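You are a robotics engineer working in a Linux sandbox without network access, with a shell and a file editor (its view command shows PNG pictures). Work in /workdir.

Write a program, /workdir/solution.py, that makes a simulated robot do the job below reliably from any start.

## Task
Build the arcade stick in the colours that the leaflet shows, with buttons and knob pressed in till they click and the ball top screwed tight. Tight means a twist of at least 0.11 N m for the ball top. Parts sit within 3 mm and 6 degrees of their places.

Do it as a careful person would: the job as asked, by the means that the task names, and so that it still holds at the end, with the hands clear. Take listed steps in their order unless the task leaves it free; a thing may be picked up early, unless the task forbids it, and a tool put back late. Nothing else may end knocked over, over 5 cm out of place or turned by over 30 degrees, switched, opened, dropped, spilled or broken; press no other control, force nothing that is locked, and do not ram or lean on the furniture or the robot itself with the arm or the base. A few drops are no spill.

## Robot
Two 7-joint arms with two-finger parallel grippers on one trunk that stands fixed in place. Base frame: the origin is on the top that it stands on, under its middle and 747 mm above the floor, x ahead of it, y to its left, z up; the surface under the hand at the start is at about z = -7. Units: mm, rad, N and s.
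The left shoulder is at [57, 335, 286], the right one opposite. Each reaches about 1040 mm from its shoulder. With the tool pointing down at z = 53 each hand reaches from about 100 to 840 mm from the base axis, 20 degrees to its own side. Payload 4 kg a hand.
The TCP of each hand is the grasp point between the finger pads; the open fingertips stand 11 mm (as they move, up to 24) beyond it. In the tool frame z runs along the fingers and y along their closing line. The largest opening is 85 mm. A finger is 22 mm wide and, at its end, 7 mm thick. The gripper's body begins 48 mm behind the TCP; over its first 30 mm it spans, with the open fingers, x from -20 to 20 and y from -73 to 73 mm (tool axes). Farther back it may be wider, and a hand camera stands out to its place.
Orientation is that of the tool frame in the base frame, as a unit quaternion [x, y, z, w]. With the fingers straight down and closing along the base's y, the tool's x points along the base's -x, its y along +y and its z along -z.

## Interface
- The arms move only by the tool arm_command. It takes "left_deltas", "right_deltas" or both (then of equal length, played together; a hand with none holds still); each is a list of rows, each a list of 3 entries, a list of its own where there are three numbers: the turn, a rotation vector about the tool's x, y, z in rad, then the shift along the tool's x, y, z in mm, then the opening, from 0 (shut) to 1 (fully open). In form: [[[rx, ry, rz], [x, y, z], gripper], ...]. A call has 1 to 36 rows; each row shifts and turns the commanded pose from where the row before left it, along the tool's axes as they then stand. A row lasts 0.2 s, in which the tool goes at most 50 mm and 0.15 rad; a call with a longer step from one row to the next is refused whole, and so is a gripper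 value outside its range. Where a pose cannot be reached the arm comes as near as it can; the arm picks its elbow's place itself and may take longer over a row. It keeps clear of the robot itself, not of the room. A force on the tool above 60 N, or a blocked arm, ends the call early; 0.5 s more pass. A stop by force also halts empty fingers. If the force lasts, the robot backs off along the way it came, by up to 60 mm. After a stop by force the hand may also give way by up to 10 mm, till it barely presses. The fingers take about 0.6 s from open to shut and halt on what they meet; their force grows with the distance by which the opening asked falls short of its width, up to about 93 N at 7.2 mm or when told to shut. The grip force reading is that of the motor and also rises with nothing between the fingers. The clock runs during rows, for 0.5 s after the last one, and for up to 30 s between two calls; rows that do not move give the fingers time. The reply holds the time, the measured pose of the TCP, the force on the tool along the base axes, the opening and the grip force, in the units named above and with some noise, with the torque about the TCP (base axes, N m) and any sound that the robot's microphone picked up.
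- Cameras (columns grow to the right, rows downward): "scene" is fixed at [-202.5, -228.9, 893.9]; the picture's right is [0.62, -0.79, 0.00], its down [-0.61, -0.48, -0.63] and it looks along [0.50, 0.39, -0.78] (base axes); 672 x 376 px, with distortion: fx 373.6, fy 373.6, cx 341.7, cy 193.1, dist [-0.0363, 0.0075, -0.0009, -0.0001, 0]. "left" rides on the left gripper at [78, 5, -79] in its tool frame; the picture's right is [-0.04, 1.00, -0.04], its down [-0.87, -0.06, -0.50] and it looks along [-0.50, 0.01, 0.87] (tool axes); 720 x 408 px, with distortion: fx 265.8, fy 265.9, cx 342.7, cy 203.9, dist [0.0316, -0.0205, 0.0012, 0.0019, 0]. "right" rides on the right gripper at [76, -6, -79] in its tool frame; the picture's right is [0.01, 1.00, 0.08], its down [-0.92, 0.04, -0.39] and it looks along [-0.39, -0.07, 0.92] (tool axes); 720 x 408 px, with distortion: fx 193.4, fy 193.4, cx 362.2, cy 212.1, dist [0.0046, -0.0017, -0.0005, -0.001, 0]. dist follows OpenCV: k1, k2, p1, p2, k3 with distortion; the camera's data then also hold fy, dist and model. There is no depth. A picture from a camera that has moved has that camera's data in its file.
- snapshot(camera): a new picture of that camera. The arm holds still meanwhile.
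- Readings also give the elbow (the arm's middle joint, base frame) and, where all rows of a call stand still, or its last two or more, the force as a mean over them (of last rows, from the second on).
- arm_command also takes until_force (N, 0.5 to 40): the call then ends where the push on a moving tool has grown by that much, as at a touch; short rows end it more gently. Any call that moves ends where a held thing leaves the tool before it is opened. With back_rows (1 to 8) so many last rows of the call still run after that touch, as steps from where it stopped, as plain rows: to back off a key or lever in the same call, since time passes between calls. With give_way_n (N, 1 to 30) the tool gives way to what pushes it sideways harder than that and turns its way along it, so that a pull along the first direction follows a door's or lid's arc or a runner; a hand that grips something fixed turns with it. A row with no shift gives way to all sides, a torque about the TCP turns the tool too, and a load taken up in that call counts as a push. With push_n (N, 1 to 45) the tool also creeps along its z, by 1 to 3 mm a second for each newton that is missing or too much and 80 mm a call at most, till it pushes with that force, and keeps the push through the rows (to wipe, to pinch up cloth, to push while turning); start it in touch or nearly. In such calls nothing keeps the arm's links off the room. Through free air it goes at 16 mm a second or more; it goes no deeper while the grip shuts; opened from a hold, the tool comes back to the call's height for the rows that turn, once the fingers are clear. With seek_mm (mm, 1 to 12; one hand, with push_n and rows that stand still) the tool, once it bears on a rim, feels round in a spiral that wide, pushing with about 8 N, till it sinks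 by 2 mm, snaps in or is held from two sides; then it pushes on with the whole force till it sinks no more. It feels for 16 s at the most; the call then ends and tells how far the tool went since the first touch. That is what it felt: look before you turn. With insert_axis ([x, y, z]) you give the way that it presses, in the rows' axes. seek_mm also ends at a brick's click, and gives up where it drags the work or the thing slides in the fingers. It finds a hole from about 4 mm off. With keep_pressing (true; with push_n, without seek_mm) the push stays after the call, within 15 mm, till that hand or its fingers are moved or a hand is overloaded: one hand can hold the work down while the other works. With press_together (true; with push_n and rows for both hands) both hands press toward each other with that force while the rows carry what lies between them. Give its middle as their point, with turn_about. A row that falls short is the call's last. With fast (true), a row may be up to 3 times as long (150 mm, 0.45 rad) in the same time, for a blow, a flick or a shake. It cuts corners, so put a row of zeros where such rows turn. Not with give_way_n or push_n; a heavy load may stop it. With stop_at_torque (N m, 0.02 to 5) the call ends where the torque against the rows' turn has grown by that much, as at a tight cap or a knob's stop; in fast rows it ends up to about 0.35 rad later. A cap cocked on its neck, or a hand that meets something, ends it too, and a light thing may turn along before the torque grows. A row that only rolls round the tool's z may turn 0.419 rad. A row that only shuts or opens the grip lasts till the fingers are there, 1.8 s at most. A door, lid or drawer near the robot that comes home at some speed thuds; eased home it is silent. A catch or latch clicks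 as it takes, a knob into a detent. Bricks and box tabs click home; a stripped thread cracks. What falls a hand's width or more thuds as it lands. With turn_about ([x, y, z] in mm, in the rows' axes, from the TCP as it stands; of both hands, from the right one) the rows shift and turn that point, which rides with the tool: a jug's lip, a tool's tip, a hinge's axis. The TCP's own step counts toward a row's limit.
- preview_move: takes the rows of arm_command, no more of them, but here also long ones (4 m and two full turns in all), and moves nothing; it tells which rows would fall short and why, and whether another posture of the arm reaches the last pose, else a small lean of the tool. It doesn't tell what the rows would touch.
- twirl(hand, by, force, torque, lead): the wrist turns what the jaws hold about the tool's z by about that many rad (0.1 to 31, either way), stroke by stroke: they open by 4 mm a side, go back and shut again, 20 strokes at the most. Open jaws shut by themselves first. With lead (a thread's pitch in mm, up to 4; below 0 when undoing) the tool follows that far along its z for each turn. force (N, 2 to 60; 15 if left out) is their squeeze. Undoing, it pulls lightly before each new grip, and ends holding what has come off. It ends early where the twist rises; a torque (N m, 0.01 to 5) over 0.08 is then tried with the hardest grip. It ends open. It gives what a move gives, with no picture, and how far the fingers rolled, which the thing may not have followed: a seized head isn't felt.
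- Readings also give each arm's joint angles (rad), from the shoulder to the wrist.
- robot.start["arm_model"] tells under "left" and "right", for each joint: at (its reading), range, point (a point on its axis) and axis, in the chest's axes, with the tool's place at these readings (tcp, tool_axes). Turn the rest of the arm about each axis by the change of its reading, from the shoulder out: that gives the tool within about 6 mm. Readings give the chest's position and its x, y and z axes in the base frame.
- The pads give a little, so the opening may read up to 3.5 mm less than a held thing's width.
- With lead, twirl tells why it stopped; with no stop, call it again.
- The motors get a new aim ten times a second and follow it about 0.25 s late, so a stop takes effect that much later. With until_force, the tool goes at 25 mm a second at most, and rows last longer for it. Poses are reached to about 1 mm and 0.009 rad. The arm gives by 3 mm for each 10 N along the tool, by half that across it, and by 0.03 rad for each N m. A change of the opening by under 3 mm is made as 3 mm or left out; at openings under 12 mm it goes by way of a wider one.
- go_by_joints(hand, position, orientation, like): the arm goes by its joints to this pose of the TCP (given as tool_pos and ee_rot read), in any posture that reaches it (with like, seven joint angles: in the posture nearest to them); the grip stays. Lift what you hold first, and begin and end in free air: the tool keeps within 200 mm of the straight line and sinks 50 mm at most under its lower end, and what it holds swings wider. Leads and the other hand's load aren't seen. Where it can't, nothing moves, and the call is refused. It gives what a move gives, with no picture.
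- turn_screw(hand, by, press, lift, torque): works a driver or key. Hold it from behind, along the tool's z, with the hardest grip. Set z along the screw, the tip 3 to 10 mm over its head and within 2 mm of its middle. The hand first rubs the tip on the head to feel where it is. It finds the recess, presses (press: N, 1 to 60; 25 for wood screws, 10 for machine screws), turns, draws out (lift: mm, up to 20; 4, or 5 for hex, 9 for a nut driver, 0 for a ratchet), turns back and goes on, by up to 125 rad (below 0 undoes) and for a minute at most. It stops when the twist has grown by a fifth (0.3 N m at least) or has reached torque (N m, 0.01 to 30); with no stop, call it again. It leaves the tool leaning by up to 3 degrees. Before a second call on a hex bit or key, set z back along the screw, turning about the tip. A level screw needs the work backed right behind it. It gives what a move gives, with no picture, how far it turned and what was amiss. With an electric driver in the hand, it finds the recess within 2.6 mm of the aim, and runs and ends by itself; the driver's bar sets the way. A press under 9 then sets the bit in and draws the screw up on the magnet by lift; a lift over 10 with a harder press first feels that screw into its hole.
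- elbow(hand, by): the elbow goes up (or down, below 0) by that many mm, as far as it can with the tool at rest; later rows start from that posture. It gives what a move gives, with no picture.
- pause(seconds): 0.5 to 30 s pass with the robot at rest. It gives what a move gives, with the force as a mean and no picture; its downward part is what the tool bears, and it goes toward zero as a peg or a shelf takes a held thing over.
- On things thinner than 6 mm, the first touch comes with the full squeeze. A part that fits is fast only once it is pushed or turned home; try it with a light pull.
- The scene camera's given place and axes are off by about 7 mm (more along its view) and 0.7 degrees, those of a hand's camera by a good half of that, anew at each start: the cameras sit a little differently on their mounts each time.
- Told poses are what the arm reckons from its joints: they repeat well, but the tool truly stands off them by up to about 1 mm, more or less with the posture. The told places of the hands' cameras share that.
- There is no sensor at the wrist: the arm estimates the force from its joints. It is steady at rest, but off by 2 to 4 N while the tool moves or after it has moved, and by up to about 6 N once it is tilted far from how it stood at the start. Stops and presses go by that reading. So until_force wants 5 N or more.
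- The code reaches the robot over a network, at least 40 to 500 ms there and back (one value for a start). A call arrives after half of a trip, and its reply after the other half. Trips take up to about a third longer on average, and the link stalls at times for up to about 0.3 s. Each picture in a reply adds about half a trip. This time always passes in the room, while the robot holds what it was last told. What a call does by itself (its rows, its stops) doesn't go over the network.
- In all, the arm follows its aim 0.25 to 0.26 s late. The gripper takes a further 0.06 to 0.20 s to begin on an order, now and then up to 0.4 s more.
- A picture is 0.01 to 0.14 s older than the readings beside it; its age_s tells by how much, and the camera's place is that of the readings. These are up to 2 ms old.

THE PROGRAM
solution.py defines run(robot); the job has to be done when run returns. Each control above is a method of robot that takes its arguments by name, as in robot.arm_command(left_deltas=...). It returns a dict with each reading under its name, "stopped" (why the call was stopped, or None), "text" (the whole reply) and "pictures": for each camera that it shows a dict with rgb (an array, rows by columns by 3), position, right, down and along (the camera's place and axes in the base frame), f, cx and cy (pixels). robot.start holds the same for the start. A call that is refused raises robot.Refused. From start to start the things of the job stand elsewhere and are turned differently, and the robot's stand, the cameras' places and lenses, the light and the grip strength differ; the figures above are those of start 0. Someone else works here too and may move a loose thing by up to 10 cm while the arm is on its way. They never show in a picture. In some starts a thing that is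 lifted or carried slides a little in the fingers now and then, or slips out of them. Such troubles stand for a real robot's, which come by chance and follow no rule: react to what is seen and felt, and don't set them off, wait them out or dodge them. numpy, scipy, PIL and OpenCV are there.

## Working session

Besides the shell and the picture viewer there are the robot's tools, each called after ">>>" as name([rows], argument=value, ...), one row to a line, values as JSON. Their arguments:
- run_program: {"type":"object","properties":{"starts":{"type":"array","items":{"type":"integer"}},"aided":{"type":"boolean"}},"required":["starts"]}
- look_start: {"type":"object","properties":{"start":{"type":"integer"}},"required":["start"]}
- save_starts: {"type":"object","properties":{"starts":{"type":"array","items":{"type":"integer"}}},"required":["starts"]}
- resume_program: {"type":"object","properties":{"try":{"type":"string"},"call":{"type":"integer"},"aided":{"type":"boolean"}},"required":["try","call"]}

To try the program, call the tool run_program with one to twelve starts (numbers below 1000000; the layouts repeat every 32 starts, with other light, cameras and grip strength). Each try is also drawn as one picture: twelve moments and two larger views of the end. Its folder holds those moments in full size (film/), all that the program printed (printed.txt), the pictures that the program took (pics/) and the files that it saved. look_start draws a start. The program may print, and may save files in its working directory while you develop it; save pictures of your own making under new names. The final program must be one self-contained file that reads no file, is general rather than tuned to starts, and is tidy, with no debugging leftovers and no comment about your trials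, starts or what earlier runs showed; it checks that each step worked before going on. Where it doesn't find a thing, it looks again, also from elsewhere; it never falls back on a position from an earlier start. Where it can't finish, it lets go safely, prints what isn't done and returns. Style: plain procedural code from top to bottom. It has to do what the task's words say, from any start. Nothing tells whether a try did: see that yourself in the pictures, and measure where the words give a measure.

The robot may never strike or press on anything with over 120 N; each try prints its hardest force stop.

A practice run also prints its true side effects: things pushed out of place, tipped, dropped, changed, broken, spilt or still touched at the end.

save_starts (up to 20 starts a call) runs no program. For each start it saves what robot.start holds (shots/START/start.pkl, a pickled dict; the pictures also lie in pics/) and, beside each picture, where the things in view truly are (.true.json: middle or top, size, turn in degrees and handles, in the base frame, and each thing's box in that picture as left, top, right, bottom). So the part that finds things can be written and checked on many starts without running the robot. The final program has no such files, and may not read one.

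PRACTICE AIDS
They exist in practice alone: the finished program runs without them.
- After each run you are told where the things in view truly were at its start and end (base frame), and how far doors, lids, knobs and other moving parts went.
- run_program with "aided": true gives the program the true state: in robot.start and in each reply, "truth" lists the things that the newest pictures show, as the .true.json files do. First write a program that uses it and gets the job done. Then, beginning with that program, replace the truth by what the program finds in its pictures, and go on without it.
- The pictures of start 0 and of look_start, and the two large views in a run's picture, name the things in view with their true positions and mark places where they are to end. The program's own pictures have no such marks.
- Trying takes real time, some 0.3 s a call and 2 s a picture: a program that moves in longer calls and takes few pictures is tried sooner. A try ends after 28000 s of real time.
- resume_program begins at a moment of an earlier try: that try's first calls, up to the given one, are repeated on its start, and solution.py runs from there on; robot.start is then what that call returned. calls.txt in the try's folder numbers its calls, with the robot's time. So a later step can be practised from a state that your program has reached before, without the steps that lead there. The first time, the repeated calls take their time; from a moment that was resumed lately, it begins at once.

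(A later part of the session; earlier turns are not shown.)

```bash
cd /workdir && cat src/82_finding.py src/83_strays.py
```

```text
def unscreened(job, spots, eyes):
    """Whether nothing large stands between each spot and its eye."""
    screens = trunk_blocks() + room_blocks(job)[1:2] + case_blocks(job["case"], job["built"])[:1]
    return leeway(np.linspace(spots, eyes, 40, axis=1)[:, 1:], 1, screens).min(axis=1) > 0


def view_quality(job, view, spots):
    """How steeply the view looks down on each spot; 0 where it does not show it."""
    pixels = project(view, spots[:, None] + 20 * circle(8) @ np.eye(2, 3))
    shown = (in_sight(view, pixels).mean(axis=1) > 0.8) & unscreened(job, spots, view["eye"])
    return shown * unit(view["eye"] - spots)[:, Z]


def confirm_part(part, views):
    """The part as several views together show it; their parallax tells whether it stands on the rack."""
    fits = [fit_part(view, part, 8) for view in views]
    feet, matches = np.array([fit["foot"] for fit in fits]), np.array([fit["match"] for fit in fits])
    rays = np.array([view["eye"] for view in views]) - feet
    weights = np.maximum(matches, 0.01) ** 4
    options = []
    for rise, doubt in ((0, 0), (RACK_HEIGHT, 2)):
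        foot = np.average(feet + rise * rays / rays[:, Z:], axis=0, weights=weights)
        options.append((np.average(length(feet + rise * rays / rays[:, Z:] - foot) ** 2, weights=weights) + doubt, foot))
    spread, foot = min(options, key=lambda option: option[0])
    return dict(part, foot=foot, match=(np.sort(matches)[-3:].sum() + 0.15) / (min(len(fits), 3) + 0.3) - spread / 100)


def find_parts(job, views):
    """All that looks like a part of the kit in these views; one thing may pass for several shapes."""
    scale, table, found = job["case"][4], job["table"], []
    for view in views:
        spots = blobs(view, table + 17)
        qualities = np.array([view_quality(job, each, spots) for each in views]) if len(spots) else np.zeros((0, 0))
        for spot, quality in zip(spots, qualities.T):
            best_views = [views[index] for index in np.argsort(-quality)[:4] if quality[index] > 0.5]
            if any(view is each for each in best_views[:2]):
                for shape in PROFILES:
                    foot = np.r_[spot[:2], table + WASHER_PERCH * scale * (shape == "washer")]
                    part = fit_part(view, new_part(None, shape, scale, foot), 14)
                    if part["match"] > 0.4:
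                        part = confirm_part(part, best_views)
                        doubt = max(0.9 - quality.max(), 0) / 2 + max(length(spot - job["case"][:3]) - 500, 0) / 1000
                        found.append(dict(part, match=part["match"] - doubt))
    return [part for shape in PROFILES for part in distinct([part for part in found if part["shape"] == shape])
            if part["match"] > 0.3]


def take_stock(job, views):
    """Replaces what is known of the loose parts wherever the views show the table well."""
    def well_shown(part):
        return any(view_quality(job, view, middle_of(part)[None])[0] > 0.8 for view in views)

    kept = [part for part in job["parts"] if not well_shown(part)]
    job["parts"] = kept + [part for part in find_parts(job, views) if not any(overlap(part, old) for old in kept)]


def forget(job, part):
    job["parts"] = [each for each in job["parts"] if not overlap(each, part)]


def kind(item):
    return item["colour"], item["shape"]


def stock(job):
    """The parts, once the things seen are shared out among all the steps still to do."""
    kinds = [kind(step) for step in job["steps"] if step["place"] not in job["built"]]
    guises = [{kind(part): part for part in job["parts"] if overlap(part, thing)} for thing in distinct(job["parts"])]
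    matches = np.array([[guise[each]["match"] if each in guise else 0 for guise in guises] for each in kinds])
    rows, columns = linear_sum_assignment(np.maximum(matches - 0.45, 0), maximize=True)
    return [guises[j][kinds[i]] for i, j in zip(rows, columns) if matches[i, j] > 0.45]


# ---------------------------------------------------------------- finding a part that has gone astray

def off_case(case, spot):
    """How far a spot lies outside the outline of the case."""
    return (abs((spot - case[:3]) @ about(Z, case[3]))[:2] - CASE_HALF * case[4]).max()


def resting(part, axis):
    part = turned(part, axis)
    return moved(part, UP * (part["floor"] - lowest(part)))


def fit_place(views, part, reach, lift=0.0):
    """The part shifted by up to reach, and up or down by up to lift, to where the views together show it best."""
    across, upward = np.linspace(-reach, reach, 9), np.unique(np.linspace(-lift, lift, 7))
    shifts = grid(across, across, upward).reshape(-1, 3)
    outlines = [project(view, silhouette(part, view["eye"]) + shifts[:, None]) for view in views]
    match, strength = np.mean([edge_support(view, outline) for view, outline in zip(views, outlines)], axis=0)
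    return dict(moved(part, shifts[strength.argmax()]), match=match[strength.argmax()], strength=strength.max())


def sharpness(view, part):
    """How much stronger than any edge just inside or outside it the edge under the part's outline is, up to 1."""
    outline = silhouette(part, view["eye"])
    points = outline + unit(outline - outline.mean(axis=0)) * np.array([0, -4, -2.5, 2.5, 4])[:, None, None]
    slopes = np.sqrt(sample(view["slopes"], project(view, points)) @ [1, 0, 1] + 1e-3)
    return (slopes[0] / slopes.max(axis=0)).mean()


def judged(views, part):
    """The part with its match marked down as far as the views are few or do not bear out its colour and size."""
    borne_out = np.mean([colour_match(view, part, part["colour"]) * sharpness(view, part) for view in views])
    return dict(part, match=part["match"] * borne_out - 0.1 / len(views) ** 2)


def gapes(case, views, hole):
    """Whether one of the views looks through the hole into the case, which is far darker than a black button."""
    for view in views:
        inside, around = project(view, on_case(case, hole + np.multiply.outer([6, 18.5], circle(12)), 1))
        if in_sight(view, around).all():
            inside, around = (sample(view["rgb"], pixels).max(axis=-1) for pixels in (inside, around))
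            if inside.mean() < 0.21 * np.percentile(around, 70):
                return True
    return False


def seated(job, step):
    """The step's part as it sits in its seat before it is pressed or screwed home."""
    case = job["case"]
    return new_part(*kind(step), case[4], on_case(case, step["spot"], LOOSE[step["shape"]]), case[Z])


def is_seated(job, step, part):
    off = part["foot"] - seated(job, step)["foot"]
    return upright(part) and length(off[:2]) < (5 if step["shape"] == "washer" else 3.5) and off[Z] < 12


def suspects(job, views, step, known):
    """All that may be a part of the step's kind in its seat or in any pose elsewhere, but for known things."""
    def best_views(part):
        quality = np.array([view_quality(job, view, part["foot"][None] + UP * part["height"])[0] for view in views])
        return [views[index] for index in np.argsort(-quality)[:3] if quality[index] > 0.5]

    case, starts, found = job["case"], [], []
    for view, floor in [(view, floor) for view in views for floor in (job["table"], case[Z])]:
        model = new_part(*kind(step), case[4], UP * floor, floor)
        for spot in np.vstack([blobs(view, middle_of(model)[Z], colour) for colour in (None, step["colour"])]):
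            part = moved(model, spot - middle_of(model))
            if ((off_case(case, spot) < 6) == (floor == case[Z]) and colour_match(view, part, step["colour"]) > 0.5
                    and all(length(part["foot"] - earlier["foot"]) > 9 for earlier in starts)):
                starts.append(part)
    taken = [hole for place, hole in enumerate(HOLES) if place in job["built"] or gapes(case, views, hole)]
    taken = np.vstack([on_case(case, taken + [SHAFT, POST])] + [middle_of(part) for part in known])[:, :2]
    axes = [UP, *leaning([90], 8)[:4]] if LYING_TILT[step["shape"]] else [UP]
    for start, shown in [(start, best_views(start)) for start in starts]:
        if shown:
            fits = [fit_place(shown, fit_place(shown, resting(start, axis), 10), 2.5, 6) for axis in axes]
            part = judged(shown, max(fits, key=lambda fit: fit["strength"]))
            if length(taken - middle_of(part)[:2]).min() > min(10, part["height"]):
                found.append(part)
    shown = best_views(seated(job, step))
    if shown and not (step["shape"] in HOLE_SHAPES and gapes(case, views, step["spot"])):
        found.append(judged(shown, fit_place(shown, seated(job, step), 1.5)))
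    return distinct(found)


def close_views(job, part):
    """Slanting views of a part from three sides and one from above, as near as the open fingers allow."""
    middle, blocks, ways, views = middle_of(part), fixed_blocks(job, but=part), [], []
    for hand, gap in [(hand, gap) for hand in HANDS for gap in (55, 85, 130)]:
        for way in ways_to(job, hand, middle, lambda _: UP * gap, FULL_OPENING, blocks):
            sight = way["offset"] + way["axes"] @ job["eyes"][hand]
            ways.append(dict(way, sight=sight, cost=way["cost"] + gap / 40))
    if ways:
        clear = unscreened(job, np.r_[middle[:2], part["floor"] + 5], middle + [way["sight"] for way in ways])
        ways = [way for way, is_clear in zip(ways, clear) if is_clear]
    for side in (*leaning([55], 3), UP):
        way = try_ways(job, ways, lambda way: 10 * (1 - unit(way["sight"]) @ side))
        if way:
            views.append(look(job, way["hand"]))
            ways = [each for each in ways
                    if each["hand"] == way["hand"] and unit(each["sight"]) @ unit(way["sight"]) < 0.93]
    return views


def bore_evidence(views, part, axes):
    """For each of the axes: how clearly the views show a dark bore in the part's foot, or that there is none."""
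    middle, evidence = middle_of(part), 0
    feet = middle - axes * part["height"] / 2
    for view in views:
        body = middle + (silhouette(part, view["eye"]) - middle) * 0.6
        shade = sample(view["rgb"], project(view, np.vstack([feet, body]))).max(axis=-1)
        darkness = 1 - shade[:len(feet)] / (np.median(shade[len(feet):]) + 1)
        facing = np.clip(-3 * (axes * unit(view["eye"] - feet)).sum(axis=-1) - 0.6, 0, 1)
        evidence = evidence + facing * (np.maximum(darkness, 0) - 0.35)
    return evidence


def fit_pose(views, part, expected):
    """The pose that best explains close views of a part. A pose at rest, and the expected axis, are favoured."""
    def refit(start, reach):
        fit = fit_place(views, fit_place(views, start, reach, reach), reach / 5, reach / 5)
        tilt = np.degrees(np.arccos(np.clip(fit["axis"][Z], -1, 1)))
        at_rest = min(tilt, 180 - tilt, abs(tilt - LYING_TILT[part["shape"]])) < 1
        bore = bore_evidence(views, fit, fit["axis"][None])[0] if part["shape"] == "knob" else 0
        return dict(fit, merit=fit["strength"] * (1 + 0.03 * at_rest + 0.04 * fit["axis"] @ expected + 0.2 * bore))

    def best(fits):
        return max(fits, key=lambda fit: fit["merit"])

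    if part["shape"] == "ball":
        part = refit(turned(part, UP), 8)
        axes = np.vstack([UP, leaning(np.arange(30, 181, 5), 60)])
        evidence = np.r_[0.15, bore_evidence(views, part, axes[1:])]
        return turned(part, unit(axes[evidence > 0.8 * evidence.max()].mean(axis=0)))
    if part["shape"] == "washer":
        return best(refit(turned(part, axis), 8) for axis in (UP, *leaning([12], 6), *leaning([30, 50, 70], 12)))
    lying = LYING_TILT[part["shape"]]
    axes = [UP, *leaning([45, lying], 12)] + [-UP, *leaning([135], 8)] * (part["shape"] != "sleeve")
    fits = sorted((refit(turned(part, axis), 7) for axis in axes), key=lambda fit: -fit["merit"])[:4]
    axes = leaning([lying, 20, 32, 44, 56, 68, 105, 120, 135, 150], 36)
    return best(fits + [refit(turned(fit, axis), 2) for fit in fits for axis in axes[axes @ fit["axis"] > 0.955]])


def searches(job, spot):
    """Sets of views in ever wider circles: around the spot if there is one, all along the case, and of the table."""
    if spot is None:
        yield job["views"]
    else:
        yield [view for turn in (-1.5, 0, 1.5) for view in look_near(job, spot, 290, turn, 0.6)]
    sides = on_case(job["case"], circle(4) * (CASE_HALF + 45), -CASE_HEIGHT)
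    yield [view for side in sides for view in look_near(job, side, 270, 0, 0.25)]
    yield survey(job, 340, 0.7)
    yield survey(job, 440, -0.9)


def search(job, step):
    """The part of the step's kind that is not accounted for, with its pose, or None."""
    known, last, examined = [part for part in stock(job) if part["match"] > 0.6], job["last seen"], []
    for views in searches(job, None if last is None else np.r_[last["foot"][:2], job["table"]]):
        if views is not job["views"]:
            for view in views:
                follow_case(job, view)
            take_stock(job, views)
            job["views"] = job["views"][-16:] + views
        for suspect in suspects(job, views, step, known + examined)[:2]:
            job["last seen"] = suspect
            close = close_views(job, suspect) if suspect["match"] > 0.2 else []
            if close:
                expected = last["axis"] if last and overlap(suspect, last) else np.zeros(3)
                examined.append(judged(close, fit_pose(close, suspect, expected)))
                if examined[-1]["match"] > 0.5:
                    return examined[-1]
    job["last seen"] = last
    return max((part for part in examined if part["match"] > 0.35), key=match_of, default=None)
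```

```bash
cd /workdir && cat src/84_planning.py src/99_run.py; cat dev/tail.py dev/traced.txt
```

```text
# ---------------------------------------------------------------- picking up and setting down

def on_its_head(part):
    return part["axis"][Z] < -0.35


def grip_spot(part):
    height = part["scale"] * GRIP_HEIGHT[part["shape"]]
    return part["foot"] + part["axis"] * (part["height"] - height if on_its_head(part) else height)


def blocks_around_seat(job, step, but=None):
    """The obstacles other than the step's own post, shaft or part."""
    seat = on_case(job["case"], step["spot"])
    return [each for each in fixed_blocks(job, but) if length((each["middle"] - seat)[:2]) > 10]


def ways_to_pick(job, hand, part, grips):
    """The ways of gripping a part across its axis or, if it lies, from end to end."""
    azimuth = np.arctan2(part["axis"][Y], part["axis"][X])
    holds_on = [(grip_spot(part), 2 * part["radius"], azimuth + np.array([0, np.pi]))]
    if abs(part["axis"][Z]) > 0.97 or part["shape"] == "ball":
        holds_on.append((grip_spot(part), 2 * part["radius"], HEADINGS + job["case"][3]))
    elif abs(part["axis"][Z]) < 0.3:
        holds_on.append((middle_of(part), part["height"], azimuth + np.radians([75, 90, 105, -75, -90, -105])))
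    ways, blocks = [], fixed_blocks(job, but=part)
    for (spot, width, headings), grip in [(hold, grip) for hold in holds_on for grip in grips]:
        for way in ways_to(job, hand, spot, lambda pitch: grip_point(pitch, *grip), width + 12, blocks, PICK_RISE,
                           headings=headings):
            ways.append(dict(way, part=part, spot=spot, width=width, shallow=grip[1], cost=way["cost"] + any(grip)))
    return ways


def ways_to_place(job, hand, part, step, **choices):
    """The ways of putting the part into the step's seat; the camera should be over the panel rather than beside it."""
    case, led = job["case"], ENTRY[part["shape"]][1] - 2
    spot = on_case(case, step["spot"], led + GRIP_HEIGHT[part["shape"]])
    blocks = blocks_around_seat(job, step, part)
    ways = ways_to(job, hand, spot, grip_point, 2 * part["radius"] + 8, blocks, HOVER - led, **choices)
    inward = (on_case(case, HOLES.mean(axis=0)) - spot) * [1, 1, 0]
    return [dict(way, cost=way["cost"] + (length(inward) - inward @ about(Z, way["heading"])[:, X]) / 120)
            for way in ways]


def ways_to_transfer(job, step, parts, grips):
    """The ways of taking one of the upright parts such that the same grip can put it in."""
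    ways = []
    for hand in HANDS:
        placings = sorted(ways_to_place(job, hand, parts[0], step), key=lambda way: -way["cost"])
        place_costs = {way["pitch"]: way["cost"] for way in placings}
        ways += [dict(way, cost=way["cost"] + place_costs[way["pitch"]]) for part in parts if upright(part)
                 for way in ways_to_pick(job, hand, part, grips) if way["pitch"] in place_costs]
    return ways


def tilt_cost(axis_in_hand, pitches):
    """The cost of the least tilt with which a held part can be set down at one of these pitches."""
    return 10 * np.arccos(np.clip((tool_axes(0.0, pitches) @ axis_in_hand)[..., Z].max(), -1, 1))


def in_hand(job, hand):
    """The held part where it now is."""
    tcp, axes = tool_pose(job["readings"], hand)
    held = job["held"][hand]
    return dict(held, foot=tcp + axes @ held["foot"], axis=axes @ held["axis"])


def holds(job, hand):
    return job["readings"][hand + "_width"] > job["opening"][hand] + 0.8


def pick(job, way):
    """From the top of the way, takes a close look at its part, grips it and lifts it."""
    hand, part = way["hand"], way["part"]
    forget(job, part)
    job["last seen"] = dict(part, axis=np.zeros(3))
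    seen = fit_part(look(job, hand), part, 7)
    if seen["match"] < 0.45:
        raise Setback("the part is not where it was")
    target = way["spot"] + way["offset"] + seen["foot"] - part["foot"]
    if not move(job, hand, target + UP * 30, opening=way["width"] + 12):
        shift(job, hand, target - UP * way["shallow"] - tool_pose(job["readings"], hand)[0], until_force=8)
    if tool_pose(job["readings"], hand)[0][Z] > target[Z] + 2.5:
        raise Setback("the fingers met something beside the part")
    stem = min(2 * part["profile"][1, 0], way["width"]) if part["shape"] in HOLE_SHAPES else way["width"]
    set_fingers(job, hand, (stem if on_its_head(part) else way["width"]) - SQUEEZE[part["shape"]])
    width = job["readings"][hand + "_width"] + 0.5
    if not holds(job, hand) or width > way["width"] + (2.2 if upright(part) else 5):
        raise Setback("the fingers did not close on the part")
    if upright(part) and abs(width - stem) + 1.5 < abs(width - way["width"]):
        seen = turned(seen, -UP)
    tcp, axes = tool_pose(job["readings"], hand)
    middle = (middle_of(seen) - tcp) @ axes * [1, 0, 1]
    job["held"][hand] = turned(dict(moved(seen, middle - middle_of(seen)), floor=-np.inf), seen["axis"] @ axes)
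    if shift(job, hand, UP * PICK_RISE, step=25) or not holds(job, hand):
        raise Setback("the part did not come up")


def let_go(job, hand, rise):
    job["last seen"], job["held"][hand] = in_hand(job, hand), None
    set_fingers(job, hand, job["readings"][hand + "_width"] + 7.5)
    shift(job, hand, UP * rise, step=20)


def bare_spots(job, hand):
    """The most open spots of the table between the robot and the leaflet."""
    leaflet = job["leaflet"]
    ends = on_leaflet(leaflet, np.array([[LEAFLET_SPAN[0] - 150, 0], [LEAFLET_SPAN[1] + 150, 0]]))
    corners = np.vstack([ends, *SHOULDERS.values(), *job["berths"]])[:, :2].astype(np.float32)
    hull = cv2.convexHull(corners)
    spots = grid(*(np.arange(low, high, 20) for low, high in zip(corners.min(axis=0), corners.max(axis=0))),
                 [job["table"]]).reshape(-1, 3)
    spots = spots[[cv2.pointPolygonTest(hull, (float(x), float(y)), True) > 10 for x, y, _ in spots]]
    blocks = [dict(each, berth=130) for each in fixed_blocks(job) if each["middle"][Z] > job["table"] - 400]
    room = leeway(spots[:, None] + UP * 10, 0, blocks).min(axis=1)
    clutter = np.full(len(spots), 30.0)
    around = np.multiply.outer(np.arange(4, 46, 3), circle(24) @ np.eye(2, 3)).reshape(-1, 3)
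    for view in job["views"]:
        slopes = np.sqrt(sample(view["slopes"], project(view, spots[:, None] + around)) @ [1, 0, 1])
        clutter = np.where(view_quality(job, view, spots + UP * 5) > 0.6,
                           np.minimum(clutter, np.percentile(slopes, 96, axis=1)), clutter)
    merit = room - clutter / 25 - abs(length((spots - SHOULDERS[hand])[:, :2]) - 450) / 700
    chosen = []
    for spot in spots[np.argsort(-merit)]:
        if len(chosen) < 6 and all(length(spot - earlier) > 70 for earlier in chosen):
            chosen.append(spot)
    return chosen


def set_down(job, hand):
    """Puts the held part on a bare spot of the table, as nearly upright as the hand can."""
    held, ways, blocks = job["held"][hand], [], fixed_blocks(job)

    def base(pitches):
        downward = -tool_axes(0.0, pitches)[:, Z]
        depth = ((part_rings(held, 32).reshape(-1, 3) - middle_of(held)) @ downward.T).max(axis=0)
        return middle_of(held) + downward * depth[:, None]

    for rank, spot in enumerate(bare_spots(job, hand)):
        ways += [dict(way, spot=spot, cost=way["cost"] + 0.4 * rank) for way in
                 ways_to(job, hand, spot + UP * 3, base, 2 * held["radius"] + 8, blocks, PICK_RISE)]
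    way = go(job, ways, lambda way: tilt_cost(held["axis"], way["pitch"]))
    if not move(job, hand, way["spot"] + way["offset"] + UP * 8, until_force=8):
        shift(job, hand, -UP * 9, step=1.5, until_force=5)
    let_go(job, hand, PICK_RISE)


# ---------------------------------------------------------------- fitting the parts

def come_over_seat(job, step, find_ways):
    """Takes a hand to the top of a way to the seat, following the case if it is moved. Returns the way and a view."""
    for _ in range(4):
        way, seat = go(job, find_ways()), on_case(job["case"], step["spot"])
        view = look(job, way["hand"])
        if not follow_case(job, view):
            check_case(job, way["hand"])
            go(job, [way])
        if length(on_case(job["case"], step["spot"]) - seat) < 8:
            return way, view
    raise Setback("the hand could not be brought over the seat")


def insert(job, hand, step):
    """Lowers the held part into its seat, feeling for it if it meets the rim. Returns whether it went in."""
    meet, led, free = (on_case(job["case"], step["spot"], height) for height in ENTRY[step["shape"]])

    def foot():
        return in_hand(job, hand)["foot"]

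    if shift(job, hand, meet + UP * 5 - foot(), until_force=8):
        return False
    shift(job, hand, free - foot(), step=2, until_force=9)
    if foot()[Z] > led[Z] and holds(job, hand):
        shift(job, hand, np.zeros(3), push_n=8, seek_mm=3, insert_axis=(-UP @ job["aim"][hand][1]).tolist())
    return foot()[Z] < led[Z] and holds(job, hand)


def put_in(job, hand, step, pitch):
    """Carries the held part over its seat, sees how it sits in the fingers, and leaves it in the seat.

    A knob or ball that will not go on is taken to have its bore elsewhere, so that it is set down on another side.
    """
    for _ in range(3):
        _, view = come_over_seat(job, step, lambda: ways_to_place(job, hand, in_hand(job, hand), step, pitches=[pitch]))
        part = in_hand(job, hand)
        seen = fit_part(view, part, 4)
        if seen["match"] > 0.5:
            job["held"][hand] = moved(job["held"][hand], 0.7 * (seen["foot"] - part["foot"]) @ view["tool"][1])
        if insert(job, hand, step):
            return let_go(job, hand, 55)
        if not holds(job, hand) or shift(job, hand, UP * HOVER):
            break
    if step["shape"] in ("knob", "ball"):
        job["held"][hand] = turned(job["held"][hand], -job["held"][hand]["axis"])
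    raise Setback("the part did not go into its seat")


def press_home(job, step):
    """Presses on the part with the shut fingertips, harder and harder, until it clicks."""
    def top():
        return on_case(job["case"], step["spot"], HOME[step["shape"]] + PROFILES[step["shape"]][-1][1])

    way, _ = come_over_seat(job, step, lambda: [way for hand in HANDS for way in ways_to(
        job, hand, top() + UP * 3, touch_point, 0, blocks_around_seat(job, step), rise=45)])
    hand, target = way["hand"], top() + way["offset"]
    move(job, hand, target + UP * 16, opening=0, step=8)
    move(job, hand, target - UP * 20, step=2, until_force=30)
    while "snap" not in job["heard"] and job["readings"][hand + "_force"][Z] < 50:
        if tool_pose(job["readings"], hand)[0][Z] < target[Z] - 7 or job["aim"][hand][0][Z] < target[Z] - 25:
            break
        if shift(job, hand, -UP * 1.5):
            break
    move(job, hand, target + UP * 20)
    move(job, hand, target + UP * 60, opening=FULL_OPENING)
    if "snap" not in job["heard"]:
        raise Setback("the part did not click")


def check_seated(job, step):
    """Looks at the seat from two sides to see that the part is in it."""
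    views = [view for turn in (-0.9, 0.9) for view in look_near(job, middle_of(seated(job, step)), 200, turn, -0.35)]
    views = [view for view in views if follow_case(job, view)]
    if not views or judged(views, fit_place(views, seated(job, step), 2.5, 2))["match"] < 0.35:
        raise Setback("the part is not in its seat")


def twists_tight(job, hand):
    """Turns the ball on a little with the hardest grip. Returns whether it bore a twist well over tight."""
    roll(job, hand, -(joints_of(job, hand) * JOINT_SIGNS[hand])[6])
    set_fingers(job, hand, 0)
    twists = [0.0]
    while len(twists) < 12 and min(twists[-2:]) < PROOF_TWIST:
        roll(job, hand, 0.025)
        twists.append(job["readings"][hand + "_wrist_torque"][Z])
    set_fingers(job, hand, 52)
    return min(twists[-2:]) >= PROOF_TWIST


def screw_tight(job, step):
    """Runs the ball top down its thread and tightens it."""
    def middle():
        return on_case(job["case"], SHAFT, LOOSE["ball"] + GRIP_HEIGHT["ball"])

    way, _ = come_over_seat(job, step, lambda: [way for hand in HANDS for way in ways_to(
        job, hand, middle(), grip_point, 50, blocks_around_seat(job, step), rise=45, pitches=[0.0])])
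    hand, tight = way["hand"], False
    if move(job, hand, middle() + way["offset"], opening=50, until_force=8):
        raise Setback("the fingers did not get around the ball")
    for _ in range(7):
        reply = job["robot"].twirl(hand=hand, by=20, force=20, torque=0.08, lead=1.0)
        stopped = take_reply(job, hand, reply)
        job["aim"][hand], job["opening"][hand] = tool_pose(reply, hand), min(reply[hand + "_width"], FULL_OPENING)
        tight = stopped and twists_tight(job, hand)
        if tight:
            break
    shift(job, hand, UP * 70)
    if not tight:
        raise Setback("the ball did not come tight")


# ---------------------------------------------------------------- the job

def start_job(robot):
    """All that the program keeps track of."""
    start = robot.start
    views = [make_view(start["pictures"][hand or "scene"], start, hand) for hand in (*HANDS, None)]
    return {"robot": robot, "readings": start, "heard": "", "working": None,
            "aim": {hand: tool_pose(start, hand) for hand in HANDS},
            "opening": dict.fromkeys(HANDS, FULL_OPENING), "held": dict.fromkeys(HANDS),
            "eyes": {view["hand"]: (view["eye"] - view["tool"][0]) @ view["tool"][1] for view in views[:2]},
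            "trims": dict.fromkeys(HANDS, np.zeros(6)), "views": views,
            "table": -5.0, "leaflet": None, "case": None, "parts": [], "berths": [], "last seen": None,
            "steps": [], "built": []}


def prepare(job):
    """Finds the leaflet, the case and the parts, and reads the steps."""
    find_leaflet(job)
    job["views"] += survey(job)
    job["case"] = find_case(job, job["views"])
    for hand in (job["working"], other(job["working"])):
        calibrate_camera(job, hand)
    job["steps"] = read_steps(job)
    job["views"] = [trimmed(view, job["trims"][view["hand"]]) for view in job["views"] if view["hand"]]
    take_stock(job, job["views"])
    job["berths"] = [part["foot"] for part in stock(job) if part["match"] > 0.6]


def back_off(job):
    """After a setback, takes the working hand up, and puts down on the table what it still holds."""
    hand = job["working"]
    if job["held"][hand] and not holds(job, hand):
        job["last seen"], job["held"][hand] = dict(in_hand(job, hand), axis=np.zeros(3)), None
    if not job["held"][hand]:
        set_fingers(job, hand, min(job["readings"][hand + "_width"] + 12, FULL_OPENING))
    shift(job, hand, UP * max(job["table"] + 170 - job["aim"][hand][0][Z], 0), step=20)
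    if job["held"][hand]:
        set_down(job, hand)
    set_fingers(job, hand, FULL_OPENING)


def bring(job, step, parts):
    """Puts one of the parts into the seat, or else where it can be gripped for that. Returns whether it is in."""
    grips = ((0.0, 0.0), *TIGHT_GRIPS)
    direct = (try_ways(job, ways_to_transfer(job, step, parts, grips[:1]))
              or try_ways(job, ways_to_transfer(job, step, parts, grips[1:])))
    way = direct or go(job, [way for hand in HANDS for part in parts for way in ways_to_pick(job, hand, part, grips)],
                       lambda way: tilt_cost(way["part"]["axis"] @ way["axes"], PITCHES))
    pick(job, way)
    if direct and upright(in_hand(job, way["hand"])):
        put_in(job, way["hand"], step, way["pitch"])
        return True
    return False


def do_step(job, step):
    """Fits the step's part, whatever befalls it on the way."""
    def in_stock():
        return [part for part in stock(job) if kind(part) == kind(step)]

    job["last seen"], job["heard"], parts, misses = None, "", in_stock(), 0
    for attempt in range(12):
        try:
            if attempt:
                back_off(job)
            if attempt or not parts:
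                stray = search(job, step)
                parts = [stray] if stray else in_stock()
                misses += not parts
            if misses > 1:
                break
            if parts and (is_seated(job, step, parts[0]) or bring(job, step, parts)):
                if step["shape"] in ("small", "large", "knob"):
                    press_home(job, step)
                else:
                    check_seated(job, step)
                if step["shape"] == "ball":
                    screw_tight(job, step)
                job["built"].append(step["place"])
                return
        except Setback as setback:
            print(f"{name_of(step)}: {setback}")
    raise Setback(f"the {name_of(step)} could not be fitted")


def name_of(step):
    name = f"{step['colour']} {step['shape']}"
    return f"{name} button for hole {step['place'] + 1}" if step["shape"] in HOLE_SHAPES else name


def run(robot):
    job = start_job(robot)
    try:
        prepare(job)
        for step in job["steps"]:
            do_step(job, step)
    except (Setback, robot.Refused) as setback:
        print("Stopped:", setback)
    try:
        if job["working"]:
            back_off(job)
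            park(job, job["working"])
    except (Setback, robot.Refused) as setback:
        print("Stopped:", setback)
    undone = [name_of(step) for step in job["steps"] if step["place"] not in job["built"]]
    print("Not done: " + (", ".join(undone) or "everything") if undone or not job["steps"] else "The stick is built.")

# ======== dev only ========
_run = run
def _fmt(x, d=0):
    if isinstance(x, dict):
        if 'robot' in x: return 'job'
        if 'profile' in x: return '<%s %s %s %.2f%s>' % (x['colour'], x['shape'], _fmt(x['foot']), x.get('match', 0), '' if x['axis'][2] > .9999 else ' tilt %d az %d' % (np.degrees(np.arccos(np.clip(x['axis'][2], -1, 1))), np.degrees(np.arctan2(x['axis'][1], x['axis'][0]))))
        if 'slopes' in x: return 'view%s' % x.get('n', '')
        return '{' + ' '.join(f'{k}={_fmt(v, d+1)}' for k, v in x.items() if k not in ('axes', 'offset', 'joints', 'spot')) + '}'
    if isinstance(x, np.ndarray):
        return np.array2string(x, precision=2, suppress_small=True, max_line_width=999).replace('  ', ' ') if x.size <= 8 else 'arr'
    if isinstance(x, (list, tuple)):
        return '[' + ', '.join(_fmt(v, d+1) for v in x) + ']' if len(x) <= 4 or all(isinstance(v, str) for v in x) else f'list{len(x)}' + (_fmt(x[:3]) if isinstance(x[0], dict) and 'profile' in x[0] else '')
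    if isinstance(x, float): return f'{x:.2f}'
    return str(x)
class _Rec:
    def __init__(s, robot):
        s.r = robot; s.start = robot.start; s.Refused = robot.Refused; s.calls = [('start', {}, robot.start)]
    def __getattr__(s, name):
        def call(**k):
            try: r = getattr(s.r, name)(**k)
            except s.Refused as e:
                print('   !refused', name, e, file=_LOG); raise
            s.calls.append((name, k, r))
            if name != 'snapshot':
                h = k.get('hand') or ('left' if 'left_deltas' in k else 'right')
                o = {a: b for a, b in k.items() if a not in ('hand', 'position', 'like', 'orientation') and 'deltas' not in a}
                if h + '_tool_pos' in r:
                    print('  ' * _DEPTH[0] + f'#{len(s.calls)-1}', name[:5], h[0], _fmt(o) if o else '', r[h + '_tool_pos'], 'F', r[h + '_force'], 'w', r[h + '_width'], 'T', r[h + '_wrist_torque'][2], 't', r['t'], r.get('heard') or '', (r['stopped'] or '').replace('the force on the tool changed by as much as was asked', 'TOUCH').split('; the commanded')[0], file=_LOG, flush=True)
            else: print('  ' * _DEPTH[0] + f'#{len(s.calls)-1} snap', k['camera'], file=_LOG)
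            return r
        return call
_DEPTH = [0]; _STATES = []; _POSES = []; _REC = []
def _trace(name):
    f = globals()[name]
    def g(*a, **k):
        import copy
        print('  ' * _DEPTH[0] + '>', name, ' '.join(_fmt(x) for x in a if _fmt(x) != 'job'), file=_LOG)
        _DEPTH[0] += 1
        try: r = f(*a, **k)
        except Exception as e:
            print('  ' * _DEPTH[0] + '!!', name, repr(e), file=_LOG); raise
        finally:
            _DEPTH[0] -= 1
            if a and isinstance(a[0], dict) and 'robot' in a[0]:
                _STATES.append((name, len(a[0]['robot'].calls), copy.deepcopy({k: v for k, v in a[0].items() if k not in ('robot', 'views', 'readings')})))
        if name == 'fit_pose': _POSES.append((_REC[0].calls.__len__(), len(a[0]), a[1], a[2], r)); print('  ' * _DEPTH[0] + 'JUDGED %.2f' % judged(a[0], r)['match'], file=_LOG)
        if r is not None: print('  ' * _DEPTH[0] + '<', name, _fmt(r), file=_LOG)
        return r
    globals()[name] = g
for _n in TRACED.split():
    if _n in globals(): _trace(_n)
def run(robot):
    global _LOG
    import traceback, pickle, time
    _LOG = open('log.txt', 'w'); rec = _Rec(robot); t = time.time(); _REC.append(rec)
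    try: _run(rec)
    except Exception:
        traceback.print_exc(file=_LOG); print('CRASH', traceback.format_exc()[-300:])
    print('real', time.time() - t, 'cpu', time.process_time(), file=_LOG); _LOG.close()
    pickle.dump(_POSES, open('poses.pkl', 'wb'))
    pickle.dump((rec.calls, _STATES), open('rec.pkl', 'wb'))
survey find_case feel_panel calibrate_camera calibrate read_colours park do_step pick put_in insert press_home screw_tight back_off check_case follow_case take_stock search suspects close_views fit_pose set_down check_seated twists_tight bring
```

>>> run_program(starts=[0,2,3,4,5,6], aided=true)

```text
start 0: the simulator could not run this start; take another

start 2: the simulator could not run this start; take another

start 3: the simulator could not run this start; take another

start 4: the simulator could not run this start; take another

start 5: the simulator could not run this start; take another

start 6: the simulator could not run this start; take another
```

```bash
cd /workdir && ls runs | tail -5 && ls -la runs/$(ls runs | tail -1) | head; df -h /workdir | tail -1; free -g | head -2; du -sh runs
```

```text
016_start2
016_start3
016_start4
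016_start5
016_start6
total 240
drwxr-xr-x  4 agent agent  4096 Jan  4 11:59 .
drwxr-xr-x 53 agent agent  4096 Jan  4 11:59 ..
drwxr-xr-x  2 agent agent 36864 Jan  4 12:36 .link
-rw-r--r--  1 agent agent 79212 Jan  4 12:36 log.txt
drwxr-xr-x  2 agent agent 20480 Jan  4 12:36 pics
-rw-r--r--  1 agent agent   638 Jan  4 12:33 printed.txt
-rw-r--r--  1 agent agent 85619 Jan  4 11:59 solution.py
/dev/vda        252G  6.9G   75G   9% /
               total        used        free      shared  buff/cache   available
Mem:               3           0           3           0           0           3
5.2G	runs
```

```bash
cd /workdir && for s in 0 2 3 4 5 6; do d=runs/016_start$s; ls -la --time-style=full-iso $d/log.txt | cut -c25-; ls $d/pics | wc -l; tail -2 $d/log.txt | cut -c1-200; cat $d/printed.txt | cut -c1-150; done; ps aux | head -20; dmesg 2>/dev/null | tail -5
```

```text
 77443 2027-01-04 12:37:39.938749628 +0000 runs/016_start0/log.txt
608
      #773 snap right
      #774 go_by r  [151.5, -152.0, 343.1] F [0.7, 0.8, -1.1] w 85.2 T 0.04 t 2472.7  
black small button for hole 2: no arm can get there
black small button for hole 2: the fingers did not close on the part
black small button for hole 2: no arm can get there
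black small button for hole 2: no arm can get there
black small button for hole 4: the part is not where it was
black small button for hole 4: no arm can get there
black small button for hole 4: the fingers did not close on the part
black small button for hole 4: no arm can get there
 273166 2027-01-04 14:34:03.535044184 +0000 runs/016_start2/log.txt
1572
      #2547 snap right
      #2548 go_by r  [157.3, -57.5, 343.1] F [-5.0, 2.3, -0.2] w 85.2 T 0.08 t 9350.2  
black small button for hole 4: the fingers did not close on the part
black small button for hole 4: the right arm stopped on its way: stopped (right hand): the force on the tool passed its limit at 68 N (the readings ar
black small button for hole 4: the fingers did not close on the part
black small button for hole 4: the fingers did not close on the part
black small button for hole 4: the fingers did not close on the part
black small button for hole 4: the fingers did not close on the part
black small button for hole 4: the fingers did not close on the part
black small button for hole 4: the fingers did not close on the part
black small button for hole 4: the fingers did not close on the part
black small button for hole 4: the fingers did not close on the part
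black small button for hole 4: the fingers did not close on the part
FAILED the black small button for hole 4 could not be fitted
yellow large button for hole 13: the part did not go into its seat
yellow large button for hole 13: the part did not go into its seat
yellow large button for hole 13: the part did not go into its seat
yellow large button for hole 13: the part did not go into its seat
yellow large button for hole 13: the part did not go into its seat
yellow large button for hole 13: the part did not go into its seat
yellow large button for hole 13: the part did not go into its seat
yellow large button for hole 13: the part did not go into its seat
yellow large button for hole 13: the part did not go into its seat
yellow large button for hole 13: the part did not go into its seat
yellow large button for hole 13: the part did not go into its seat
FAILED the yellow large button for hole 13 could not be fitted
black sleeve: the part is not in its seat
black sleeve: no arm can get there
black sleeve: no arm can get there
black sleeve: no arm can get there
black sleeve: no arm can get there
 95292 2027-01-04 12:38:01.890750554 +0000 runs/016_start3/log.txt
476
      #860 arm_c r  [356.6, -101.7, 132.2] F [2.9, 0.4, -0.4] w 32.3 T 0.0 t 2752.0  
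      #861 go_by r  [355.7, -103.4, 134.2] F [2.4, 0.5, -0.5] w 32.3 T 0.11 t 2753.0  
orange small button for hole 6: no arm can get there
orange small button for hole 6: no arm can get there
orange small button for hole 6: no arm can get there
orange small button for hole 6: no arm can get there
orange small button for hole 6: no arm can get there
orange small button for hole 6: no arm can get there
orange small button for hole 6: no arm can get there
orange small button for hole 6: no arm can get there
orange small button for hole 6: no arm can get there
orange small button for hole 6: no arm can get there
orange small button for hole 6: no arm can get there
FAILED the orange small button for hole 6 could not be fitted
green large button for hole 9: the part did not go into its seat
green large button for hole 9: the part did not go into its seat
green large button for hole 9: the part did not go into its seat
 385191 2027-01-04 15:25:24.215174122 +0000 runs/016_start4/log.txt
2380
      #3582 go_by l  [334.7, 636.8, 77.4] F [0.2, 0.2, -1.0] w 85.2 T 0.01 t 12479.5  
      #3583 go_by l  [362.6, 645.3, 57.5] F [-0.9, -0.3, -0.1] w 85.2 T 0.02 t 12481.7  
black small button for hole 2: the part did not come up
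black small button for hole 2: no arm can get there
black small button for hole 2: the part did not come up
black small button for hole 2: the fingers did not close on the part
black small button for hole 2: the fingers did not close on the part
black small button for hole 2: no arm can get there
black small button for hole 2: the fingers did not close on the part
black small button for hole 2: no arm can get there
black small button for hole 2: the fingers did not close on the part
black small button for hole 2: no arm can get there
black small button for hole 2: the fingers did not close on the part
FAILED the black small button for hole 2 could not be fitted
orange small button for hole 6: the part is not where it was
orange small button for hole 6: the part is not where it was
orange small button for hole 6: the part is not where it was
orange small button for hole 6: the part is not where it was
orange small button for hole 6: the part is not where it was
orange small button for hole 6: the part is not where it was
orange small button for hole 6: the part is not where it was
orange small button for hole 6: the part is not where it was
orange small button for hole 6: the part is not where it was
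orange small button for hole 6: the part is not where it was
orange small button for hole 6: the part is not where it was
FAILED the orange small button for hole 6 could not be fitted
grey knob: the part did not click
grey knob: the right arm stopped on its way: stopped (right hand): the force on the tool passed its limit at 63 N (the readings are from after the sto
grey knob: no arm can get there
grey knob: no arm can get there
grey knob: no arm can get there
grey knob: the right arm stopped on its way: stopped (right hand): the force on the tool passed its limit at 61 N (the readings are from after the sto
grey knob: no arm can get there
grey knob: no arm can get there
grey knob: the right arm stopped on its way: stopped (right hand): the force on the tool passed its limit at 79 N (the readings are from after the sto
grey knob: the right arm stopped on its way: stopped (right hand): the force on the tool passed its limit at 76 N (the readings are from after the sto
FAILED the grey knob could not be fitted
yellow large button for hole 13: the part did not go into its seat
yellow large button for hole 13: the part did not go into its seat
yellow large button for hole 13: the part did not go into its seat
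yellow large button for hole 13: the part did not go into its seat
yellow large button for hole 13: the left arm stopped on its way: stopped (left hand): the held thing left the tool; the commanded pose is now the mea
yellow large button for hole 13: the part did not go into its seat
yellow large button for hole 13: the part did not go into its seat
yellow large button for hole 13: the part did not go into its seat
yellow large button for hole 13: the part did not go into its seat
FAILED the yellow large button for hole 13 could not be fitted
black sleeve: the part is not in its seat
black sleeve: the part is not in its seat
black sleeve: the part is not in its seat
black sleeve: the part is not in its seat
black sleeve: the part is not in its seat
 347775 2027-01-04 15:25:25.239174165 +0000 runs/016_start5/log.txt
1968
  #3095 go_by r  [59.7, -662.5, 356.4] F [3.3, 2.5, 0.2] w 85.2 T -0.34 t 11689.7  
real 12348.88748717308 cpu 3306.296386576
black small button for hole 2: no arm can get there
black small button for hole 4: the left arm cannot get out of the way
black small button for hole 4: the left arm cannot get out of the way
black small button for hole 4: the left arm cannot get out of the way
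black small button for hole 4: the left arm cannot get out of the way
black small button for hole 4: the left arm cannot get out of the way
black small button for hole 4: the left arm cannot get out of the way
black small button for hole 4: the left arm cannot get out of the way
black small button for hole 4: the left arm cannot get out of the way
black small button for hole 4: the left arm cannot get out of the way
black small button for hole 4: the left arm cannot get out of the way
black small button for hole 4: the left arm cannot get out of the way
FAILED the black small button for hole 4 could not be fitted
black small button for hole 5: the left arm cannot get out of the way
black small button for hole 5: the right arm stopped on its way: stopped (right hand): the force on the tool passed its limit at 85 N (the readings ar
black small button for hole 5: the right arm stopped on its way: stopped (right hand): the force on the tool passed its limit at 73 N (the readings ar
black small button for hole 5: the right arm stopped on its way: stopped (right hand): the force on the tool passed its limit at 84 N (the readings ar
black small button for hole 5: the fingers did not close on the part
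black small button for hole 5: the right arm stopped on its way: stopped (right hand): the force on the tool passed its limit at 87 N (the readings ar
black small button for hole 5: the right arm stopped on its way: stopped (right hand): the force on the tool passed its limit at 97 N (the readings ar
black small button for hole 5: the fingers did not close on the part
black small button for hole 5: the fingers did not close on the part
black small button for hole 5: the fingers did not close on the part
black small button for hole 5: the right arm stopped on its way: stopped (right hand): the force on the tool passed its limit at 94 N (the readings ar
black small button for hole 5: the right arm stopped on its way: stopped (right hand): the force on the tool passed its limit at 86 N (the readings ar
FAILED the black small button for hole 5 could not be fitted
yellow large button for hole 10: the part did not go into its seat
yellow large button for hole 10: the part did not go into its seat
yellow large button for hole 10: the part did not go into its seat
yellow large button for hole 10: the part did not go into its seat
yellow large button for hole 10: the part did not go into its seat
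yellow large button for hole 10: the part did not go into its seat
yellow large button for hole 10: the part did not go into its seat
yellow large button for hole 10: the left arm stopped on its way: stopped (left hand): the held thing left the tool; the commanded pose is now the mea
yellow large button for hole 10: the fingers did not close on the part
yellow large button for hole 10: the fingers did not close on the part
FAILED the yellow large button for hole 10 could not be fitted
black sleeve: the part is not in its seat
black sleeve: no arm can get there
black sleeve: no arm can get there
black sleeve: no arm can get there
black sleeve: no arm can get there
black sleeve: no arm can get there
black sleeve: no arm can get there
black sleeve: no arm can get there
black sleeve: no arm can get there
black sleeve: no arm can get there
FAILED the black sleeve could not be fitted
pink ball: the part did not go into its seat
The stick is built.
 79212 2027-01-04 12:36:46.046747355 +0000 runs/016_start6/log.txt
480
      #748 snap right
      #749 go_by r  [169.8, -26.4, 242.0] F [-2.0, 1.4, -2.7] w 85.2 T -0.06 t 2407.6  
orange small button for hole 6: the fingers did not close on the part
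orange small button for hole 6: the fingers did not close on the part
orange small button for hole 6: the fingers did not close on the part
orange small button for hole 6: the right arm stopped on its way: stopped (right hand): the force on the tool passed its limit at 71 N (the readings a
orange small button for hole 6: the fingers did not close on the part
orange small button for hole 6: the fingers did not close on the part
orange small button for hole 6: the fingers did not close on the part
USER       PID %CPU %MEM    VSZ   RSS TTY      STAT START   TIME COMMAND
root         1  0.7  0.3  65436 13400 ?        S<Ll 09:13   2:50 /process_api --firecracker-init --addr 0.0.0.0:2024 --max-ws-buffer-size 32768 --block-local-connections --log-vsock-port 5002 --control-vsock-port 5001 --listen-vsock-port 2024 --tcp-readiness-only --auth-required
root         2  0.0  0.0      0     0 ?        S    09:13   0:00 [kthreadd]
root         3  0.0  0.0      0     0 ?        S    09:13   0:00 [pool_workqueue_release]
root         4  0.0  0.0      0     0 ?        I<   09:13   0:00 [kworker/R-rcu_gp]
root         5  0.0  0.0      0     0 ?        I<   09:13   0:00 [kworker/R-sync_wq]
root         6  0.0  0.0      0     0 ?        I<   09:13   0:00 [kworker/R-kvfree_rcu_reclaim]
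root         7  0.0  0.0      0     0 ?        I<   09:13   0:00 [kworker/R-slub_flushwq]
root         8  0.0  0.0      0     0 ?        I<   09:13   0:00 [kworker/R-netns]
root        10  0.0  0.0      0     0 ?        I<   09:13   0:00 [kworker/0:0H-kblockd]
root        13  0.0  0.0      0     0 ?        I<   09:13   0:00 [kworker/R-mm_percpu_wq]
root        14  0.0  0.0      0     0 ?        S    09:13   0:01 [ksoftirqd/0]
root        15  0.0  0.0      0     0 ?        I    09:13   0:16 [rcu_preempt]
root        16  0.0  0.0      0     0 ?        S    09:13   0:00 [rcu_exp_par_gp_kthread_worker/0]
root        17  0.0  0.0      0     0 ?        S    09:13   0:00 [rcu_exp_gp_kthread_worker]
root        18  0.0  0.0      0     0 ?        S    09:13   0:00 [migration/0]
root        19  0.0  0.0      0     0 ?        I<   09:13   0:00 [kworker/R-vmap_drain]
root        20  0.0  0.0      0     0 ?        I<   09:13   0:00 [kworker/R-vmap_drain_helpers]
root        21  0.0  0.0      0     0 ?        S    09:13   0:00 [cpuhp/0]
root        22  0.0  0.0      0     0 ?        S    09:13   0:00 [cpuhp/1]
```

```bash
cd /workdir
ls runs/016_start0/pics | head -8; ls runs/016_start0/pics | tail -4; ls runs/016_start0/.link | head -5; ls runs/016_start5; cat runs/016_start0/pics/$(ls runs/016_start0/pics | grep json | tail -1) | head -c 1500; cat dev/load.py
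```

```text
000_left.json
000_left.png
000_right.json
000_right.png
000_scene.json
000_scene.png
007_left.json
007_left.png
841_right.json
841_right.png
843_right.json
843_right.png
answer0
answer1
answer10
answer100
answer101
log.txt
pics
poses.pkl
printed.txt
rec.pkl
solution.py
{"position": [200.2, -193.1, 432.3], "right": [-0.6866, -0.7229, -0.0768], "down": [-0.713, 0.6492, 0.2648], "along": [-0.1416, 0.2367, -0.9612], "f": 193.4, "cx": 362.2, "cy": 212.1, "fy": 193.4, "dist": [0.0046, -0.0017, -0.0005, -0.001, 0], "model": "radial", "age_s": 0.017}import glob,pickle,json,time,sys,os
os.chdir('/workdir')
for _f in sorted(glob.glob('/workdir/src/[0-9]*.py')): exec(compile(open(_f).read(),_f,'exec'))
np.set_printoptions(precision=2,suppress=True,linewidth=170)
def sheet(ims,k,name='/workdir/dev/a.png'):
    ims=[np.clip(i,0,255).astype(np.uint8) for i in ims]
    while len(ims)%k: ims.append(ims[0]*0)
    cv2.imwrite(name,np.vstack([np.hstack(ims[i:i+k]) for i in range(0,len(ims),k)])[:,:,::-1])
def label(im,t,y=12):
    im=np.ascontiguousarray(np.clip(im,0,255).astype(np.uint8));cv2.putText(im,str(t),(2,y),0,0.38,(0,0,0),3);cv2.putText(im,str(t),(2,y),0,0.38,(255,255,0),1);return im
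def crop(v,c,half=35,n=200,pts=None):
    c=np.array(c,float);D=length(c-v['eye']);d=unit(c-v['eye']);r=unit(np.cross(d,UP));u=np.cross(r,d)
    a,b=np.meshgrid(np.linspace(-half,half,n),np.linspace(half,-half,n))
    im=sample(v['rgb'],project(v,c+a[...,None]*r+b[...,None]*u)).astype(np.uint8)
    if pts is not None:
        for q in pts.reshape(-1,3)-v['eye']:
            x,y=round((n-1)/2*(1+q@r/(q@d)*D/half)),round((n-1)/2*(1-q@u/(q@d)*D/half))
            if 0<=x<n and 0<=y<n: im[y,x]=(0,255,255)
    return im
def old_view(p,w=85):
    h=p['hand'];t,R=p['tool']
    return make_view(p,{h+'_tool_pos':t,h+'_ee_rot':Rotation.from_matrix(R).as_quat(),h+'_width':w},h)
def start_views(s):
    st=pickle.load(open(f'shots/{s}/start.pkl','rb'))
    return [make_view(st['pictures'][h],st,h if h!='scene' else None) for h in ['left','right','scene']]
def truth(s):
    T={}
    for c in ['scene','left','right']:
        for t in json.load(open(f'shots/{s%32}/pics/000_{c}.true.json'))['things']: T[(t['name'],tuple(t['centre']))]=t
    return list(T.values())
def load_run(d):
    calls,states=pickle.load(open(f'runs/{d}/rec.pkl','rb'))
    st=calls[0][2]; last=st; job=states[-1][2]; V=[]
    for n,(name,k,r) in enumerate(calls):
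        if 'left_tool_pos' in r: last=r
        for h,p in (r.get('pictures') or {}).items():
            v=make_view(p,last,h if h!='scene' else None); v['n']=n; v['readings']=last
            V.append(trimmed(v,job['trims'][h]) if h!='scene' else v)
    job=dict(job,views=V,readings=last,calls=calls,states=states)
    return job
def state_at(job,n):
    return dict(job,**[s for s in job['states'] if s[1]<=n+1][-1][2],readings=[c[2] for c in job['calls'][:n+1] if 'left_tool_pos' in c[2]][-1])
def view_at(job,n): return [v for v in job['views'] if v['n']==n][0]
def mosaic(job,step=2.2):
    P=grid(np.arange(750,-150,-step),np.arange(800,-800,-step),[job['table']+10])[:,:,0]
    best=np.zeros(P.shape[:2]);im=np.zeros(P.shape)
    for v in job['views'][3:]:
        px=project(v,P);w=in_sight(v,px)*unit(v['eye']-P)[...,2];m=w>best;im[m]=sample(v['rgb'],px)[m];best=np.maximum(best,w)
    return im
```

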